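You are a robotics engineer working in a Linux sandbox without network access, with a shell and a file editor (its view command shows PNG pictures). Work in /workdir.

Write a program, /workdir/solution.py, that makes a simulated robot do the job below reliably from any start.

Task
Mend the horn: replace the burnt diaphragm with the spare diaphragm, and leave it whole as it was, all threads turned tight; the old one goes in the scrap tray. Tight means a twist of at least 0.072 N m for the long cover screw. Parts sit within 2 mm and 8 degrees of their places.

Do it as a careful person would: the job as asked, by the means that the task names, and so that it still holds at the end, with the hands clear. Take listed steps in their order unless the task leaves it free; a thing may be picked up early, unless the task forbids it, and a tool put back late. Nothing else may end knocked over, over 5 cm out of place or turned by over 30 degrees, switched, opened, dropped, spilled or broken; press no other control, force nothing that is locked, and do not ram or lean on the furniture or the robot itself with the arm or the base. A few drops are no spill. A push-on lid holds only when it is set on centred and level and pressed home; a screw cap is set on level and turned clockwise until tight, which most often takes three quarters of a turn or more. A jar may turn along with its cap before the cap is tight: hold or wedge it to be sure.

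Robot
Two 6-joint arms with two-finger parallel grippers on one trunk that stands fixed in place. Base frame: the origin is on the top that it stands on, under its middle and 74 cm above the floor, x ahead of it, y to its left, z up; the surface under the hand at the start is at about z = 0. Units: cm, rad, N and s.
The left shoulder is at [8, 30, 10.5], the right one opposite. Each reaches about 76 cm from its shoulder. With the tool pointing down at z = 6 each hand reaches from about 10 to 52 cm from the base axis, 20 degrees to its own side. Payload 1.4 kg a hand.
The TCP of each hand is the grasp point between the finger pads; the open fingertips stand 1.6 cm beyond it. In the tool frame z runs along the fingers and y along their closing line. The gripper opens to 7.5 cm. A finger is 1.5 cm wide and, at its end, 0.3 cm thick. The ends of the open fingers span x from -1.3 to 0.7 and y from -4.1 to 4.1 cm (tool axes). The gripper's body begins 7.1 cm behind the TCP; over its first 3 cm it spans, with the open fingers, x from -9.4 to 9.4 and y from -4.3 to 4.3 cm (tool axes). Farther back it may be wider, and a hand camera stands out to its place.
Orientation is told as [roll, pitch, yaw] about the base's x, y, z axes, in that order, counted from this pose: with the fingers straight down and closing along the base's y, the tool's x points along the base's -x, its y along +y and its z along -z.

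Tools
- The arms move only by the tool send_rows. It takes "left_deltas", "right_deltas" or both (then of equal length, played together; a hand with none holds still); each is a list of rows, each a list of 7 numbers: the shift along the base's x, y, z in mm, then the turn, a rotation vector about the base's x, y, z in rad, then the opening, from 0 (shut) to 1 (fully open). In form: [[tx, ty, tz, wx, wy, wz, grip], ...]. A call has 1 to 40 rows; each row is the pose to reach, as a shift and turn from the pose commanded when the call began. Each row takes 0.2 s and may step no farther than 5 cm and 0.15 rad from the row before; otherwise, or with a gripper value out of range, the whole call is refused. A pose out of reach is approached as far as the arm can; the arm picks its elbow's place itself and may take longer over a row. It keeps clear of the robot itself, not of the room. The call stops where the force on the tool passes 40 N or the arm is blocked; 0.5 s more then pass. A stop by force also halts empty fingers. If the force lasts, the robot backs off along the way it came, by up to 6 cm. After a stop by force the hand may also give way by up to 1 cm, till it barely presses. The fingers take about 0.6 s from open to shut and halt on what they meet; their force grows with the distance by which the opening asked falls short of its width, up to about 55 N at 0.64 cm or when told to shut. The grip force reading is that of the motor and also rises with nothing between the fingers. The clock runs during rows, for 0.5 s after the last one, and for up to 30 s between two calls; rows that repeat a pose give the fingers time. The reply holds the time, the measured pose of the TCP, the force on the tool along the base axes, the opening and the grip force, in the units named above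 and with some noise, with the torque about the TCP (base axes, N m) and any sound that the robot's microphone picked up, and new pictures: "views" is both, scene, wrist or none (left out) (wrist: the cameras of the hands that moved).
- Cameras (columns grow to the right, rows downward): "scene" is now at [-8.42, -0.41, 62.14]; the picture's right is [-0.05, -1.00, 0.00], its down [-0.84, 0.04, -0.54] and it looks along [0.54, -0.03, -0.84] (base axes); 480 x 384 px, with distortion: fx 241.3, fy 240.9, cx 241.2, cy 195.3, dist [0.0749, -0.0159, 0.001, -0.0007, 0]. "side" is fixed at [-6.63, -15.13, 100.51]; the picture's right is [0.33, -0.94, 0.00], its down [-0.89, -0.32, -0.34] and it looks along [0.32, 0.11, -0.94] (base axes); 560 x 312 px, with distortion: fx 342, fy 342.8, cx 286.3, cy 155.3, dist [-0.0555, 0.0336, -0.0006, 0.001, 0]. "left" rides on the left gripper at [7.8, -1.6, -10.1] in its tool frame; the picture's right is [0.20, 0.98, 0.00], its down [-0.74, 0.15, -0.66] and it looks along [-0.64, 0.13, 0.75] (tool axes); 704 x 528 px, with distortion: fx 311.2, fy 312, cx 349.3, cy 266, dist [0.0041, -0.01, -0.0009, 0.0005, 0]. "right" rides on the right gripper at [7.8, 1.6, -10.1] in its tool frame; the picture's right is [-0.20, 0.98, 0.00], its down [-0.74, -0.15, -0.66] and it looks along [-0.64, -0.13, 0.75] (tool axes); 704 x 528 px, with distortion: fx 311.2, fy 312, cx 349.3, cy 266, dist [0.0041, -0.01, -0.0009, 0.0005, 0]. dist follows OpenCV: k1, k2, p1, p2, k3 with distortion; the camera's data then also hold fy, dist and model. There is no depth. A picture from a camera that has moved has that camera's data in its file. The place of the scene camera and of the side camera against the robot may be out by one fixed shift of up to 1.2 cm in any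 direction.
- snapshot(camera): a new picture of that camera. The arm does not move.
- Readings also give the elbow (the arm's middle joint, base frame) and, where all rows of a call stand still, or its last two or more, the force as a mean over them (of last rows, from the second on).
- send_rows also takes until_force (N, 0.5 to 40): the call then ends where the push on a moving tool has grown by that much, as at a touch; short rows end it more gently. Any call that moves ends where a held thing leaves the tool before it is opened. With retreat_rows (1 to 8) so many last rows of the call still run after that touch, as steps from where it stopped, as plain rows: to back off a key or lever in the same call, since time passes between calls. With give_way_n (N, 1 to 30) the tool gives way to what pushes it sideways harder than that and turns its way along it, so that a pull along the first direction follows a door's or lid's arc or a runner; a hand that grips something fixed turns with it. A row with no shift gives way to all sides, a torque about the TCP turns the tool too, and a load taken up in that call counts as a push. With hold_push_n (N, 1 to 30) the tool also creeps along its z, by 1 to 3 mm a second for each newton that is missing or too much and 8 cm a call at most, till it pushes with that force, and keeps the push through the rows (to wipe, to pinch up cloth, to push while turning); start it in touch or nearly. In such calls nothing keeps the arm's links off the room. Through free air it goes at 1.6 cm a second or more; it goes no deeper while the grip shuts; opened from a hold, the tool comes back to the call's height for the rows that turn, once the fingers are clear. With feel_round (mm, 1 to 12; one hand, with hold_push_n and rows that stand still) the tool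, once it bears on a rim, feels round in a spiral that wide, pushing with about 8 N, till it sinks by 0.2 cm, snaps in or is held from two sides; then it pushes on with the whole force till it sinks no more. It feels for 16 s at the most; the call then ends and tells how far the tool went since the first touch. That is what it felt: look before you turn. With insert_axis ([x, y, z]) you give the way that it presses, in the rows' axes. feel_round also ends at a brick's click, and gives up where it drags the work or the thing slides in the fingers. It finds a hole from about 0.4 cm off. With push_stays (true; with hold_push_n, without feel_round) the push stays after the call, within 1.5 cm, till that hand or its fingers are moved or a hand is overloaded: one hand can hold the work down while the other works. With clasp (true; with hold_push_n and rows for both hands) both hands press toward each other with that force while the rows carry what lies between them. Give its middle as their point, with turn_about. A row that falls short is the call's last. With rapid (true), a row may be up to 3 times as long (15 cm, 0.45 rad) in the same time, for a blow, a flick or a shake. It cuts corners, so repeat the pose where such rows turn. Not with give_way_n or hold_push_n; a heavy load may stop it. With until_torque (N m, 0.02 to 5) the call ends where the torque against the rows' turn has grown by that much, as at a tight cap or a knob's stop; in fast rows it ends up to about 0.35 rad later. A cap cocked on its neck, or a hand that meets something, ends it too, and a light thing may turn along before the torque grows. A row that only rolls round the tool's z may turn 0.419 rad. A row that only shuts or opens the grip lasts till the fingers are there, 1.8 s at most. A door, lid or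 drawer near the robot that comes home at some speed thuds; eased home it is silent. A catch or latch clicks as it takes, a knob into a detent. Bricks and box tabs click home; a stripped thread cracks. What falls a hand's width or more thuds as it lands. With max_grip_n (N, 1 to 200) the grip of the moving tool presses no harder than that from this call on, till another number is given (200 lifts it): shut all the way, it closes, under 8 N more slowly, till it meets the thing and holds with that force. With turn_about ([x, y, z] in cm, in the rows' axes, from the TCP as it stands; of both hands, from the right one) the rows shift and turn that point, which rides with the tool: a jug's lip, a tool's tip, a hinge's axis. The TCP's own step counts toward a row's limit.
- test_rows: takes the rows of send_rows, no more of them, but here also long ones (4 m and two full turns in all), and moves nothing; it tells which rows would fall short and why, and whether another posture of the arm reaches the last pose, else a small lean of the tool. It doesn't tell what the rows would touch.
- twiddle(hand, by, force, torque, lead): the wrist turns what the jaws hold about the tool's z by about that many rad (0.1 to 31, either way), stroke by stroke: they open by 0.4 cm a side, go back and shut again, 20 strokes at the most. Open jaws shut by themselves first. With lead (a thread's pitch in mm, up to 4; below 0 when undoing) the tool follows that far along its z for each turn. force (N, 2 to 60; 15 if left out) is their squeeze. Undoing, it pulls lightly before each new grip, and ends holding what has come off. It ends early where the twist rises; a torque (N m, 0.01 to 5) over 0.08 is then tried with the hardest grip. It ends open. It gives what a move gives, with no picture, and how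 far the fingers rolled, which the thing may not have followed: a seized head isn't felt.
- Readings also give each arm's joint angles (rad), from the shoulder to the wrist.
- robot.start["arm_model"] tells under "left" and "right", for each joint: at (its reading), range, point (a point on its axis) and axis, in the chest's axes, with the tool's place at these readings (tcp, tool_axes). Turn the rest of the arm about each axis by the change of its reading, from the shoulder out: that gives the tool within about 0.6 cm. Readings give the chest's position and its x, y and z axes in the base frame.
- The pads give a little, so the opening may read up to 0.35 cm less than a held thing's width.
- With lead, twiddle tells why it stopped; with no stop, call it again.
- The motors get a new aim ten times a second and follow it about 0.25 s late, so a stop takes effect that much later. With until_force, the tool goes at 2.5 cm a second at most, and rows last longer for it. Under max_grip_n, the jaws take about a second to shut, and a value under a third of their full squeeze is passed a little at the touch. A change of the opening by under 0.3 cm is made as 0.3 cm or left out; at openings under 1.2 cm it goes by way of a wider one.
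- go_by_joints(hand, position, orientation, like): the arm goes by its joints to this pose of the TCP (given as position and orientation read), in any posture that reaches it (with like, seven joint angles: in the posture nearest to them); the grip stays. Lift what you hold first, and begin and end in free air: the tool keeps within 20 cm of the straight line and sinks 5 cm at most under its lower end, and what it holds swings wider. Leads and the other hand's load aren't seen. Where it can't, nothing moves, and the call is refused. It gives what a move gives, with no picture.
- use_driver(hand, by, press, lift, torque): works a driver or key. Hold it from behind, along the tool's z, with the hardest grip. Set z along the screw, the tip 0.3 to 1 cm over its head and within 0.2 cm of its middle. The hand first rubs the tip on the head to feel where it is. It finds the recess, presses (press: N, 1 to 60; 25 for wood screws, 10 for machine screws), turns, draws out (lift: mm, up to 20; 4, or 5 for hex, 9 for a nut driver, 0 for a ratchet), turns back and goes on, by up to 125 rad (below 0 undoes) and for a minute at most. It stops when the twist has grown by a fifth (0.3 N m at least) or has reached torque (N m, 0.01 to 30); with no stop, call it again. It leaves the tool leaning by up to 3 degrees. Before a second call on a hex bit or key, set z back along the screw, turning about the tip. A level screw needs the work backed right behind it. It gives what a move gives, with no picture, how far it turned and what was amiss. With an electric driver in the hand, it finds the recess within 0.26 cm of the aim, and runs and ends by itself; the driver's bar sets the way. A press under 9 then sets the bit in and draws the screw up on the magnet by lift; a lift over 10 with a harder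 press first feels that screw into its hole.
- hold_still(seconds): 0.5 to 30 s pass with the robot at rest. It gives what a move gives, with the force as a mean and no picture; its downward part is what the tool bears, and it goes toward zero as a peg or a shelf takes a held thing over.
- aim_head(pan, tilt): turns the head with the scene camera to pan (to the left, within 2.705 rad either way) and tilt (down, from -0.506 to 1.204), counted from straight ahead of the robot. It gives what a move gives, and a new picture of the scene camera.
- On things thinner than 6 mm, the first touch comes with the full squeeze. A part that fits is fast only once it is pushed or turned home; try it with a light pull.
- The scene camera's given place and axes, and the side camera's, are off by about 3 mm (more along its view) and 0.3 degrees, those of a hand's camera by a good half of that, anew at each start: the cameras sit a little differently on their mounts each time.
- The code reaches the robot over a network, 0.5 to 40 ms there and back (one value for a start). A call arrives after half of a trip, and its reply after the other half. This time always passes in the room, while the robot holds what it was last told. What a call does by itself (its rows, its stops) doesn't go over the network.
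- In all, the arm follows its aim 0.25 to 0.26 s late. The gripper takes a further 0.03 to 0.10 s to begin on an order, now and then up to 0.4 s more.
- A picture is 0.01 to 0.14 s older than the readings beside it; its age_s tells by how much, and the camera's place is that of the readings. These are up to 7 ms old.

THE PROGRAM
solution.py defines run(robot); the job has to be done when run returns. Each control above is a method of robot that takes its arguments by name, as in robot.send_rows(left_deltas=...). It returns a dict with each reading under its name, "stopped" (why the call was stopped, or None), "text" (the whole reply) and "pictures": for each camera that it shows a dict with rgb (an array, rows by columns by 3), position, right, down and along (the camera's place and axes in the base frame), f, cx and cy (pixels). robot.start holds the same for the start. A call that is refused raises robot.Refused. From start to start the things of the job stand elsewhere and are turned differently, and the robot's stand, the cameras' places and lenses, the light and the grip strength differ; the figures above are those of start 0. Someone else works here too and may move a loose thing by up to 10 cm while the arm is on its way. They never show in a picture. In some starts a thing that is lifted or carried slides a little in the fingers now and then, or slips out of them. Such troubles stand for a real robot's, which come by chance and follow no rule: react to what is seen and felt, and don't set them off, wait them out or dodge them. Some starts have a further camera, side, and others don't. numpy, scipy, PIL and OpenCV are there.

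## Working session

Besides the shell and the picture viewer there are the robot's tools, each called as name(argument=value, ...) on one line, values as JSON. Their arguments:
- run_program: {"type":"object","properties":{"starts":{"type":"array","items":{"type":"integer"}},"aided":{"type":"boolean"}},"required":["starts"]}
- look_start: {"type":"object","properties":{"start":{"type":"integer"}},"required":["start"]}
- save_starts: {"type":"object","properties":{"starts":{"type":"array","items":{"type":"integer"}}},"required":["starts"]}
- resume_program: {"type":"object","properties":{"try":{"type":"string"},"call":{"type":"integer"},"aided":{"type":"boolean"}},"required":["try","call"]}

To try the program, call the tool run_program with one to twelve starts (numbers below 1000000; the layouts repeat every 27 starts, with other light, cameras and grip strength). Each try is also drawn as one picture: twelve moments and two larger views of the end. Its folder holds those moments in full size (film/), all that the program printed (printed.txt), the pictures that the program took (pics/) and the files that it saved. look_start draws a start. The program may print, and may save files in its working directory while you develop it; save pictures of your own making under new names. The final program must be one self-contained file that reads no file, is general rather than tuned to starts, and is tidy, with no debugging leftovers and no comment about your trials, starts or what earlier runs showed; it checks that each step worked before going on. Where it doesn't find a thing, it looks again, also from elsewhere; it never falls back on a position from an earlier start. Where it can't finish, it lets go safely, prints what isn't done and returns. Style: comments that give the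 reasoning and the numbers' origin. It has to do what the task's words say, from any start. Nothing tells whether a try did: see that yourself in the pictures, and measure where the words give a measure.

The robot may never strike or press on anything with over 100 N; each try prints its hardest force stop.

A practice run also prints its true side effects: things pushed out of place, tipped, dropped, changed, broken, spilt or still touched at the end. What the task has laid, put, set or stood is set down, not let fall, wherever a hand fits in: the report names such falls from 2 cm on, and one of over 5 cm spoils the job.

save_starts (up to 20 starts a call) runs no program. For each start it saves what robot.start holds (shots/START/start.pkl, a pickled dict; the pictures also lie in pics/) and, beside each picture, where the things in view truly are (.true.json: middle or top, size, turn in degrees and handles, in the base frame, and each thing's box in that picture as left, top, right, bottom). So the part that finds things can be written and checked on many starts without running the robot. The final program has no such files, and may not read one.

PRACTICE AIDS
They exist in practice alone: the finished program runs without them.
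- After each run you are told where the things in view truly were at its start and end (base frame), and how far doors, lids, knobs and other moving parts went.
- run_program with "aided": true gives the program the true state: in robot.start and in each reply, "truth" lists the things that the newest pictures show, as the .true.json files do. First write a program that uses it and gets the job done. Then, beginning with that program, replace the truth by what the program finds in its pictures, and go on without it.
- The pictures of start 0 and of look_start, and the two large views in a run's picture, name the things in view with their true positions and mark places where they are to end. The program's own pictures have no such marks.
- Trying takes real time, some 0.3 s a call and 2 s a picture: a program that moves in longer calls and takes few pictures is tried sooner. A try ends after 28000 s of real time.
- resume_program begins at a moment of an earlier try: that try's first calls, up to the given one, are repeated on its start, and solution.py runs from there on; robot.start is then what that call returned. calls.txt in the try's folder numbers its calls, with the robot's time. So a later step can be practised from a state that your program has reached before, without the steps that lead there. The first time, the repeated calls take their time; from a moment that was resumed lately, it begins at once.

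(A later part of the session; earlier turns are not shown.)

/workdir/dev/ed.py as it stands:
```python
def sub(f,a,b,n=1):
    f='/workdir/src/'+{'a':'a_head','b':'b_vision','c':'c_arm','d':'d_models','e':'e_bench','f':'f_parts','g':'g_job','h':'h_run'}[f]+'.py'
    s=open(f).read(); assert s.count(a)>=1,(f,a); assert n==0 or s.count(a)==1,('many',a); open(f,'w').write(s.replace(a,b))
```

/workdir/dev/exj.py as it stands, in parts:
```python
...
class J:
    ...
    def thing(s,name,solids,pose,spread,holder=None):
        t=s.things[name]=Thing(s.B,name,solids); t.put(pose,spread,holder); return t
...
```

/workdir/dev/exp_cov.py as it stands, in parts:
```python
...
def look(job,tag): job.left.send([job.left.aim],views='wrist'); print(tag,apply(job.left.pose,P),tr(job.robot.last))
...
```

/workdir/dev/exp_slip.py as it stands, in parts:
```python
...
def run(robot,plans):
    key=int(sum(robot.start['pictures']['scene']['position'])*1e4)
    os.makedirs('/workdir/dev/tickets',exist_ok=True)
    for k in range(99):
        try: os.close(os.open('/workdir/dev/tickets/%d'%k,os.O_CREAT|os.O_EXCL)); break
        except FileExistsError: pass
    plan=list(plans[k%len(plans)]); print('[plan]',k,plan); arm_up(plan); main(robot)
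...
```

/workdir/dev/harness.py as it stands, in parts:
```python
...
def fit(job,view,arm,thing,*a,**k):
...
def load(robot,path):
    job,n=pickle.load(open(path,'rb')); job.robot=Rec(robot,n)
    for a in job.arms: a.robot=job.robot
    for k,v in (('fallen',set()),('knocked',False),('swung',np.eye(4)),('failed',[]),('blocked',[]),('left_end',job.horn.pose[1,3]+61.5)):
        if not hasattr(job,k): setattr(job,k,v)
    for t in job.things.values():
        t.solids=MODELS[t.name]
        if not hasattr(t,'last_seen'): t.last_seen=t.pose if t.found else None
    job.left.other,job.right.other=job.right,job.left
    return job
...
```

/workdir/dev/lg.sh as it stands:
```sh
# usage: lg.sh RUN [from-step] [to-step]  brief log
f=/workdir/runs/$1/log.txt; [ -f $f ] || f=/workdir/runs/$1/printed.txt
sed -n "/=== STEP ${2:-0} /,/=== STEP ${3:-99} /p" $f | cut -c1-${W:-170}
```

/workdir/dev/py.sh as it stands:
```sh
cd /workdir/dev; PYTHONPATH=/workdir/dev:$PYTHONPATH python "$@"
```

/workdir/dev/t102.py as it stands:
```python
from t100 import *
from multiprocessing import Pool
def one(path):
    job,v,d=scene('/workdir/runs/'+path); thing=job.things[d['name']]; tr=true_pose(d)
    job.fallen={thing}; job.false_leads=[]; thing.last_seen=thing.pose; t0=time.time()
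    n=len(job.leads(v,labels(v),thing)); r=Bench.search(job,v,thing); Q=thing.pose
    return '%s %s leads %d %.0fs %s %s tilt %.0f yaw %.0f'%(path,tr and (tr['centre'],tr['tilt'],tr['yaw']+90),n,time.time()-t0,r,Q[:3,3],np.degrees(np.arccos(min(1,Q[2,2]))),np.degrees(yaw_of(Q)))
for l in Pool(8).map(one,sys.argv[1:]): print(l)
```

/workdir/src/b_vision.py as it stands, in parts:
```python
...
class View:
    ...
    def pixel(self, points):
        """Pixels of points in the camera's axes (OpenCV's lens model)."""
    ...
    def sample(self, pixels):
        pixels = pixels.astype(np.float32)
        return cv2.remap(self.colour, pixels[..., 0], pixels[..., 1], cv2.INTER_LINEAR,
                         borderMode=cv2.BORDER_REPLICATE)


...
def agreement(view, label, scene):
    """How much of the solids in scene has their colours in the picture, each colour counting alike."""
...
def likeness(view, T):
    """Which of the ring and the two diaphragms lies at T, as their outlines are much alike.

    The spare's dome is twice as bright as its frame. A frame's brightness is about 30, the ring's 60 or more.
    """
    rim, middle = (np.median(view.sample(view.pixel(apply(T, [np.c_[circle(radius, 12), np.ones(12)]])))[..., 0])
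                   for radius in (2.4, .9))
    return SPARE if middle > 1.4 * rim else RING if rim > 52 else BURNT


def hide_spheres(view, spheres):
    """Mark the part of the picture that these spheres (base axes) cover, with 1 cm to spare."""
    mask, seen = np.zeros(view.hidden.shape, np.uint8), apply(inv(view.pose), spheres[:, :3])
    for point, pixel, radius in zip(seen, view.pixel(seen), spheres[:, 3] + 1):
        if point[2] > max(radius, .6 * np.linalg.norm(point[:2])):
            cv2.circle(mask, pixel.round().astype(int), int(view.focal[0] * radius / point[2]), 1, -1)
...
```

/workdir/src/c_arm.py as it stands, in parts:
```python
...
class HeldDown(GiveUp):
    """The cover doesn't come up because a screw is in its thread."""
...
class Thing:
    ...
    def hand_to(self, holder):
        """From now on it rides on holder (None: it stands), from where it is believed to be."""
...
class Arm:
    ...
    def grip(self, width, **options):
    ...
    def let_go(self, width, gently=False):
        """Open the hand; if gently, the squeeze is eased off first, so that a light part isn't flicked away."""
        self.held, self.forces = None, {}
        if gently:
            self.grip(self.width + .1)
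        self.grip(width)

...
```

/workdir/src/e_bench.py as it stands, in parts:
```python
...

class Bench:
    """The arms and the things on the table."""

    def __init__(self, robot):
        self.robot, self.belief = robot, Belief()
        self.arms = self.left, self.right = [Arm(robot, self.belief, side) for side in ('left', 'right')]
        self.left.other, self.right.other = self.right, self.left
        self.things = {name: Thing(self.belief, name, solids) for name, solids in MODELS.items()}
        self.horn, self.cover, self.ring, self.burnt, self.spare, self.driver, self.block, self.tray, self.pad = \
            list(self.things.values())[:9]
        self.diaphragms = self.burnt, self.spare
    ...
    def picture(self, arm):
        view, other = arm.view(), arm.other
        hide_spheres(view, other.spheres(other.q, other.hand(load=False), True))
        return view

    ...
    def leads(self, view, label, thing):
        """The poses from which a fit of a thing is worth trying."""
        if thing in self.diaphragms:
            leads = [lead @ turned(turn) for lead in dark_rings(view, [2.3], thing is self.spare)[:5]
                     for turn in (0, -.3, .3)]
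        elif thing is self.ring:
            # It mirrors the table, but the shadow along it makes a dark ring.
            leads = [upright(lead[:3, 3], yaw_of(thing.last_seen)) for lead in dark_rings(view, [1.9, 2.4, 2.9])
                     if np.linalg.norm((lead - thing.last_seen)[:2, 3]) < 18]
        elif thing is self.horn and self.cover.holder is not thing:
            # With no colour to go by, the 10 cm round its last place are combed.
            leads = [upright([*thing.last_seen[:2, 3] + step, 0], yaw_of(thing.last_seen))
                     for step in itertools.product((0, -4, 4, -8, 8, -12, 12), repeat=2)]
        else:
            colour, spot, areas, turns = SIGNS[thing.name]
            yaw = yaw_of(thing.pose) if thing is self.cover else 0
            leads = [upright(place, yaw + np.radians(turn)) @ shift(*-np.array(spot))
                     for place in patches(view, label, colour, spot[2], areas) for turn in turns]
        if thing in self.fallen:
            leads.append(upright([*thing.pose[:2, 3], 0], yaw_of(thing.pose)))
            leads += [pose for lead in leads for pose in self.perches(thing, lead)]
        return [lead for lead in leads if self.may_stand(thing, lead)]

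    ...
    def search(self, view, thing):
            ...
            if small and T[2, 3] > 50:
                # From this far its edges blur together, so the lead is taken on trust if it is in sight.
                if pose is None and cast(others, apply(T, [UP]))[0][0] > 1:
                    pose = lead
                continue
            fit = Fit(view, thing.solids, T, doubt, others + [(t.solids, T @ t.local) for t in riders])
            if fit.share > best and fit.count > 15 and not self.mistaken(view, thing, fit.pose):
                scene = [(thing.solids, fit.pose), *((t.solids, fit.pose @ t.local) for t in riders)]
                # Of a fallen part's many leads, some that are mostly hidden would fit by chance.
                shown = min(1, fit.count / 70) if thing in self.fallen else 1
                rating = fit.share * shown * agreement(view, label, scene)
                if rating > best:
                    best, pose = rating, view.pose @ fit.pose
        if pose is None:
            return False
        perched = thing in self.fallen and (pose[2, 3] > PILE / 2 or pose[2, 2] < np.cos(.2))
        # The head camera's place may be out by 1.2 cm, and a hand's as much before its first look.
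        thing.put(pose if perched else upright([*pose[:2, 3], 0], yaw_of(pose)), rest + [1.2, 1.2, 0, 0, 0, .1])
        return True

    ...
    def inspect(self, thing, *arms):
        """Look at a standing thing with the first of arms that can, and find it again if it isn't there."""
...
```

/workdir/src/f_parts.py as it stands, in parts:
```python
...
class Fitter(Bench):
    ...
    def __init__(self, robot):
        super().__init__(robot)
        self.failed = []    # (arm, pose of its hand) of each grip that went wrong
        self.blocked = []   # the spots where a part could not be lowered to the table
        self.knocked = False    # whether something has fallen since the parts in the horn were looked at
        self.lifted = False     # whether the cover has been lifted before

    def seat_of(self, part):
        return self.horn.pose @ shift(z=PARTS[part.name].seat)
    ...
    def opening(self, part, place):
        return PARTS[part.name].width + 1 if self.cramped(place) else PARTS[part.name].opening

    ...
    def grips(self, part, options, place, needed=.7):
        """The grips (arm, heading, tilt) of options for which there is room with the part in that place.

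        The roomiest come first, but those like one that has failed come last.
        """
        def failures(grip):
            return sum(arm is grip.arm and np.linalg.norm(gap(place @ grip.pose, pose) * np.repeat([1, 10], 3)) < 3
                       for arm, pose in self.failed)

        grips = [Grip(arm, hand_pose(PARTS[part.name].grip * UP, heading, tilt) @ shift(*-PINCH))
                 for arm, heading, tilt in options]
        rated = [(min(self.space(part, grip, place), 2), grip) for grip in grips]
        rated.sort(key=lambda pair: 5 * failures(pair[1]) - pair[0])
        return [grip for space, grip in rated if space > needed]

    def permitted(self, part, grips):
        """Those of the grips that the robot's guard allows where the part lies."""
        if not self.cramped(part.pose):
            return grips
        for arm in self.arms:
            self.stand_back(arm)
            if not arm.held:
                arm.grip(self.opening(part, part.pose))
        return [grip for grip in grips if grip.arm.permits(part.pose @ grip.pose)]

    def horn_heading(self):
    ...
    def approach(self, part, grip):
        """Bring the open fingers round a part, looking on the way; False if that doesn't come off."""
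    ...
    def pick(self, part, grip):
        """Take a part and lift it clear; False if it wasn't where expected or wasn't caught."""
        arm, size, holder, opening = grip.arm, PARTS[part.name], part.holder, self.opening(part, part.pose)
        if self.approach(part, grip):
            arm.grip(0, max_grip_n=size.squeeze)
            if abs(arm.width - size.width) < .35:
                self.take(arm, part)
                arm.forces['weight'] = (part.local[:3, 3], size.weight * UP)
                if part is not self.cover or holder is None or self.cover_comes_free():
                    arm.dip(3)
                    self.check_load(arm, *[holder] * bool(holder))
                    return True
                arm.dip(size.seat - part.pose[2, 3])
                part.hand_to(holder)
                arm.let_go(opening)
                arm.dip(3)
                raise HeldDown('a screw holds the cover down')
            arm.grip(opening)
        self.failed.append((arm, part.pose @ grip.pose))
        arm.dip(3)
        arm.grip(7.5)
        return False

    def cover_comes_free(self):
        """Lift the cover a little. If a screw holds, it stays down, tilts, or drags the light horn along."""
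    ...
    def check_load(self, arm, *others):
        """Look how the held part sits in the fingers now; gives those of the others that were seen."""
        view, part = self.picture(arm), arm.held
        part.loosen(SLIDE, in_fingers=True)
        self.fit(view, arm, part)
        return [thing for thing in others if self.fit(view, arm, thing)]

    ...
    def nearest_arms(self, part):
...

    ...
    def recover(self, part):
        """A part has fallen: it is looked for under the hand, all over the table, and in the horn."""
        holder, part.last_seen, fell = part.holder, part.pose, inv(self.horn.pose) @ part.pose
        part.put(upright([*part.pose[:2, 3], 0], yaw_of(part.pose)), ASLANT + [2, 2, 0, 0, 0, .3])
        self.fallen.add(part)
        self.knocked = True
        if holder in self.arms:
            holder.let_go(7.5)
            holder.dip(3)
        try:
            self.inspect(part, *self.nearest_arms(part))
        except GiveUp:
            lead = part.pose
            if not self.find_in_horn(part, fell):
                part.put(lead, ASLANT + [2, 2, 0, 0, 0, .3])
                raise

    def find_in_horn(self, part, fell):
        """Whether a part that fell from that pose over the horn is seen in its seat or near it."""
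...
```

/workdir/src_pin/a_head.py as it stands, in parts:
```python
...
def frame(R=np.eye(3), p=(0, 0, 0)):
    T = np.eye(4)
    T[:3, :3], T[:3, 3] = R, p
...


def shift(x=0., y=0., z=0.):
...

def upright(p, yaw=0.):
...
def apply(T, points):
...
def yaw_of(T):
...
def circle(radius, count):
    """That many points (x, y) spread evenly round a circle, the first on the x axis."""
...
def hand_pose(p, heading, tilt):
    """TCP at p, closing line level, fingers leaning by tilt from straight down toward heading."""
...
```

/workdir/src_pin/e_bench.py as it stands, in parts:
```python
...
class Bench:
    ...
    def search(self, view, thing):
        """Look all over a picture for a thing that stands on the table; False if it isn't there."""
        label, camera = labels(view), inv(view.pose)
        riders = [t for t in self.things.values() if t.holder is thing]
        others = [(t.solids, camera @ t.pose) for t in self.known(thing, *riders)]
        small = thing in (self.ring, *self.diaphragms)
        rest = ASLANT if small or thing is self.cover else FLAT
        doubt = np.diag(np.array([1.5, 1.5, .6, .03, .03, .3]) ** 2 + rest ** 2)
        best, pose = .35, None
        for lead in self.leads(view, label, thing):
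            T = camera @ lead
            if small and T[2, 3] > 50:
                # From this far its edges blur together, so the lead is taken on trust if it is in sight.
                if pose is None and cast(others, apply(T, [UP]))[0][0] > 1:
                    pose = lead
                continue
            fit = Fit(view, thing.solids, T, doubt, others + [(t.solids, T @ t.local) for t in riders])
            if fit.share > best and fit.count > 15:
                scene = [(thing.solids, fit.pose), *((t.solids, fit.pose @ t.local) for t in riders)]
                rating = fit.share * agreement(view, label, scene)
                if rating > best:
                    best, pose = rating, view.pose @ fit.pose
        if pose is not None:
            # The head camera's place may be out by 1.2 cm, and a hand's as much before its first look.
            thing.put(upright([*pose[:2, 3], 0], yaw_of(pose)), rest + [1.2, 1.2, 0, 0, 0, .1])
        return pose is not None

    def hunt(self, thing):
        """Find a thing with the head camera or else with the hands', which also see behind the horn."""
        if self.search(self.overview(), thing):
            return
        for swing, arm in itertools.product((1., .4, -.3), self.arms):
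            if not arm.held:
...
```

```bash
cd /workdir && cat > /tmp/e1.py <<'E'
import sys; sys.path.insert(0,'/workdir/dev')
from ed import sub
sub('b','''    """Which of the ring and the two diaphragms lies at T, as their outlines are much alike.

    The spare's dome is twice as bright as its frame. A frame's brightness is about 30, the ring's 60 or more.
    """
    rim, middle = (np.median(view.sample(view.pixel(apply(T, [np.c_[circle(radius, 12), np.ones(12)]])))[..., 0])
                   for radius in (2.4, .9))
    return SPARE if middle > 1.4 * rim else RING if rim > 52 else BURNT
''','''    """Which of the ring and the two diaphragms lies at T, as their outlines are much alike.

    A frame's brightness is about 30, the ring's 55 or more. The spare's dome is mostly twice as bright
    as its frame, and the burnt one's is darker. Seen edge on, they would fit any straight edge: None.
    """
    eye = inv(T)[:3, 3]
    if eye[2] < .28 * np.linalg.norm(eye):
        return None
    rim, middle = view.sample(view.pixel(apply(T, [np.c_[circle(radius, 24), np.ones(24)] for radius in (2.4, .9)])))
    gleam = np.median(middle[:, 0]) / (np.median(rim[:, 0]) + 1e-6)
    if gleam < 1.4 and np.quantile(rim[:, 0] - abs(rim[:, 2]), .25) > 45:
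        return RING
    return SPARE if gleam > 1.05 else BURNT
''')
sub('e','''                # Of a fallen part's many leads, some that are mostly hidden would fit by chance.
                shown = min(1, fit.count / 70) if thing in self.fallen else 1
                rating = fit.share * shown * agreement(view, label, scene)
                if rating > best:
                    best, pose = rating, view.pose @ fit.pose
        if pose is None:
            return False
        perched = thing in self.fallen and (pose[2, 3] > PILE / 2 or pose[2, 2] < np.cos(.2))
        # The head camera's place may be out by 1.2 cm, and a hand's as much before its first look.
        thing.put(pose if perched else upright([*pose[:2, 3], 0], yaw_of(pose)), rest + [1.2, 1.2, 0, 0, 0, .1])
''','''                rating = fit.share * agreement(view, label, scene)
                if thing in self.fallen:
                    # Of its many leads, some that are mostly hidden or lie among other edges would fit by chance.
                    rating *= min(1, fit.count / 70) * (.8 if perched(view.pose @ fit.pose) else 1)
                if rating > best:
                    best, pose = rating, view.pose @ fit.pose
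        if pose is None:
            return False
        if thing not in self.fallen or not perched(pose):
            pose = upright([*pose[:2, 3], 0], yaw_of(pose))
        # The head camera's place may be out by 1.2 cm, and a hand's as much before its first look.
        thing.put(pose, rest + [1.2, 1.2, 0, 0, 0, .1])
''')
sub('e','''

class Bench:''','''

def perched(pose):
    """Whether a part in this pose lies on something or leans on it."""
    return pose[2, 3] > PILE / 2 or pose[2, 2] < np.cos(.2)


class Bench:''')
sub('e','''[:2, 3]) < 18]''','''[:2, 3]) < 25]''')
sub('f','''                if part is not self.cover or holder is None or self.cover_comes_free():
                    arm.dip(3)
                    self.check_load(arm, *[holder] * bool(holder))
                    return True
                arm.dip(size.seat - part.pose[2, 3])
                part.hand_to(holder)
                arm.let_go(opening)
                arm.dip(3)
                raise HeldDown('a screw holds the cover down')
            arm.grip(opening)
        self.failed.append((arm, part.pose @ grip.pose))
        arm.dip(3)
        arm.grip(7.5)
        return False
''','''                if self.comes_free(arm, holder):
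                    return True
                arm.dip(size.seat - part.pose[2, 3])
                part.hand_to(holder)
                held_down = part is self.cover
            arm.let_go(opening)
        arm.dip(3)
        if held_down:
            raise HeldDown('a screw holds the cover down')
        self.failed.append((arm, part.pose @ grip.pose))
        arm.grip(7.5)
        return False

    def comes_free(self, arm, holder):
        """Lift the held part off the table or off its holder; False if it stays down or brings another along."""
        if holder and arm.held is self.cover and not self.cover_comes_free():
            return False
        arm.dip(3)
        self.check_load(arm, *[holder] * bool(holder))
        too_deep = holder and arm.held is self.ring and self.diaphragm_hangs()
        self.higher = self.higher + .15 if too_deep else 0
        return not too_deep

    def diaphragm_hangs(self):
        """Whether the fingertips have reached below the lifted ring and hold the diaphragm as well."""
        view = self.picture(self.left)
        horn, ring = (inv(view.pose) @ thing.pose for thing in (self.horn, self.ring))
        hanging, lying = (Fit(view, BURNT, T, np.diag(np.repeat([.1, .02], 3) ** 2), [(HORN, horn), (RING, ring)])
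                          for T in (ring @ shift(z=PLATE - PARTS['ring'].seat), horn @ shift(z=PLATE)))
        return hanging.share > max(lying.share, .6)
''')
sub('f','''self.opening(part, part.pose)
        if self.approach(part, grip):''','''self.opening(part, part.pose)
        held_down = False
        if self.approach(part, grip):''')
sub('f','''        self.lifted = False     # whether the cover has been lifted before
''','''        self.lifted = False     # whether the cover has been lifted before
        self.higher = 0         # by how much the next grip is raised after one that went too deep
''')
sub('f','''hand_pose(PARTS[part.name].grip * UP, heading, tilt)''','''hand_pose((PARTS[part.name].grip + self.higher) * UP, heading, tilt)''')
sub('f','''        """A part has fallen: it is looked for under the hand, all over the table, and in the horn."""
        holder, part.last_seen, fell = part.holder, part.pose, inv(self.horn.pose) @ part.pose
        part.put(upright([*part.pose[:2, 3], 0], yaw_of(part.pose)), ASLANT + [2, 2, 0, 0, 0, .3])
        self.fallen.add(part)
        self.knocked = True
        if holder in self.arms:
            holder.let_go(7.5)
            holder.dip(3)
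        try:
            self.inspect(part, *self.nearest_arms(part))
        except GiveUp:
            lead = part.pose
            if not self.find_in_horn(part, fell):
                part.put(lead, ASLANT + [2, 2, 0, 0, 0, .3])
                raise
''','''        """A part has fallen. Unless it is seen in the horn, the search for it begins on the table beneath."""
        holder, pose = part.holder, part.pose
        fell, beneath = inv(self.horn.pose) @ pose, upright([*pose[:2, 3], 0], yaw_of(pose))
        part.put(beneath, ASLANT)
        self.fallen.add(part)
        self.knocked = True
        if holder in self.arms:
            holder.let_go(7.5)
            holder.dip(3)
        # The horn's top reaches 5 cm out, and the hand may have gone on by as much before it stopped.
        if np.linalg.norm(fell[:2, 3]) > 10 or not self.find_in_horn(part, fell):
            part.put(beneath, ASLANT + [2, 2, 0, 0, 0, .3])
            part.last_seen = pose
''')
E
python /tmp/e1.py && awk 'length>120' src/*.py; sed -i "s/('knocked',False),/('knocked',False),('higher',0),/" dev/harness.py; W=150 bash dev/lg.sh 092_start313 5 | grep -v "grip(\|dip(" | tail -32
```

```text
  > hunt(ring) #260 t535
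   > overview() #260 t535
   = search(view, ring) True [44.8 22.7  0. ] yaw 65 ERR [   1.  -131.   -15.5] mm yaw 9 tilt 36
  > inspect(horn, left) #262 t549
   .  265 l horn 1.00/167 step [ 3.9  2.1 -0.7  0.3  0.  -0. ] sd [7.5 6.5 8.1 1.  0.8 1.3] ERR [-7.1  8.7 -0.4] mm yaw 2 tilt 0
  X  266 l ring 0.67/107 step [ 1.2  3.  -4.7  4.2 -0.6  2.8] sd [ 7.   7.   5.   6.8  6.8 11.4] ERR [ -75.7 -449.3   74.6] mm yaw 9 tilt 36
 = in_horn(ring) False 
  > inspect(horn, left) #266 t561
   .  267 l horn 1.00/180 step [ 0.  -0.   0.   0.1  0.1 -0. ] sd [0.3 0.3 0.4 0.2 0.2 0.2] ERR [-7.   8.5 -0.4] mm yaw 2 tilt 0
  X  268 l ring 0.78/117 step [-25.7  13.   -4.4   1.2  -0.2  -6.7] sd [ 7.   7.   5.   6.8  6.8 11.4] ERR [ -56.4 -428.8   74.4] mm yaw 9 tilt 36
 = in_horn(ring) False 
  > inspect(horn, left) #268 t563
   .  269 l horn 1.00/180 step [ 0.  -0.   0.   0.1  0.1 -0. ] sd [0.3 0.3 0.3 0.1 0.1 0.2] ERR [-7.   8.4 -0.4] mm yaw 2 tilt 0
  X  270 l ring 0.24/37 step [ -4.9 -20.3  16.3   0.1   6.3  -0.2] sd [ 7.   7.   5.   6.8  6.8 11.4] ERR [ -37.1 -408.2   74.3] mm yaw 9 tilt 36
 = in_horn(ring) False 
> inspect(tool block, right) #270 t565
 .  273 r tool block 0.95/61 step [-3.6  6.7 -3.1  0.5  0.9  0.7] sd [3.4 3.6 2.3 0.5 0.6 0.7] ERR [-0.5  6.9 -0.1] mm yaw 1 tilt 0
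.  274 r driver 0.89/93 step [-0.2  0.7 -0.3  0.2 -0.1 -0.1] sd [2.6 0.6 1.1 0.2 0.9 0.3] ERR [0.7 4.3 0.7] mm tilt [-0.4  1. ]
.  276 r driver 0.90/104 step [-0.5  0.1 -0.   0.1  0.2 -0.1] sd [2.7 0.6 1.1 0.2 1.  0.3] ERR [-2.   2.2  1.3] mm tilt [0.5 1.3]
= right.settle([ 36.79 -46.71  23.48], (0.10,0.10,0.25), 0.03, [13.28 -0.06  8.5 ]) True at [ 37.13 -46.96  23.49] w 4.18 F [2.5, -1.7, -1.0] calls 4
> inspect(ring, left, right) #291 t606
 = search(view, ring) True [33.57 24.33  2.56] yaw 57 ERR [-111.4 -111.5    8.8] mm yaw 1 tilt 36
 .M 294 l ring 0.64/97 step [ -7.1 -12.3   0.5   0.4   0.5  -0.1] sd [12.1 12.2  5.4  6.9  6.8  5.7] ERR [-103.7 -118.9   16.9] mm yaw 1 tilt 36
 = search(view, ring) True [32.93 14.66  3.8 ] yaw 45 ERR [-117.5 -214.9   20.9] mm yaw -11 tilt 36
 .  296 l ring 0.67/62 step [ 2.2  7.2 -0.1 -0.6 -0.1 -0. ] sd [12.6 12.2  6.2  6.9  6.9  5.7] ERR [-122.1 -211.3   25.4] mm yaw -11 tilt 36
 = search(view, ring) True [30.24 19.56  0.72] yaw 61 ERR [-140.9 -162.4  -10.2] mm yaw 5 tilt 36
 .  298 l ring 0.44/79 step [-11.1   0.4   0.5   0.1  -0.7  -0.1] sd [12.2 12.2  6.3  6.9  6.9  5.7] ERR [-145.2 -169.8   -3.7] mm yaw 4 tilt 36
> inspect(scrap tray, left, right) #298 t658
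 .  300 l scrap tray 1.00/70 step [-27.1  10.9  -5.1   0.3   1.2   1.1] sd [12.4 12.4  2.9  0.4  0.6  5.7] ERR [-18.4  10.2  -0. ] mm yaw 2 tilt 0
> park_part(ring) #300 t690
FAILED take out the ring GiveUp('there is no room to move the ring')
['main_', '<lambda>', 'handle', 'persist', 'park_part', 'waiting_place']
```

```bash
cd /workdir && rm -rf dev/tickets && cat > solution.py <<'E'
import sys; sys.path.insert(0,'/workdir/dev')
import exp_slip
PLANS=[[(5,0.),(6,0.),(7,1.),(8,1.)],
       [(5,.05),(6,.05),(7,.95),(8,.95)],
       [(5,.1),(6,.12),(7,.9),(8,.9)],
       [(5,.15),(7,.85)],
       [(5,.3),(8,.7)],
       [(5,.45),(6,.6),(8,.4)],
       [(5,.6),(7,.5),(8,.2)],
       [(5,.8),(6,.8),(7,.2)],
       [(6,.3),(8,.8),(9,1.)],
       [(4,0.),(5,.02),(8,.98)],
       [(4,.8),(7,.7),(8,.6)],
       [(5,.7),(6,.2),(9,.1)]]
def run(robot):
    exp_slip.run(robot,PLANS)
E
bash dev/py.sh /workdir/dev/t102.py 092_start313/fits/294_ring.pkl 091_start333/fits/273_ring.pkl
```

```text
092_start313/fits/294_ring.pkl ([44.7, 35.8, 2.0], 36, 56.0) leads 121 16s False [33.57 24.33  2.56] tilt 45 yaw 57
091_start333/fits/273_ring.pkl ([15.1, -8.7, 1.4], 21, -17.0) leads 126 14s True [14.77 -8.24  0.97] tilt 21 yaw -13
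```

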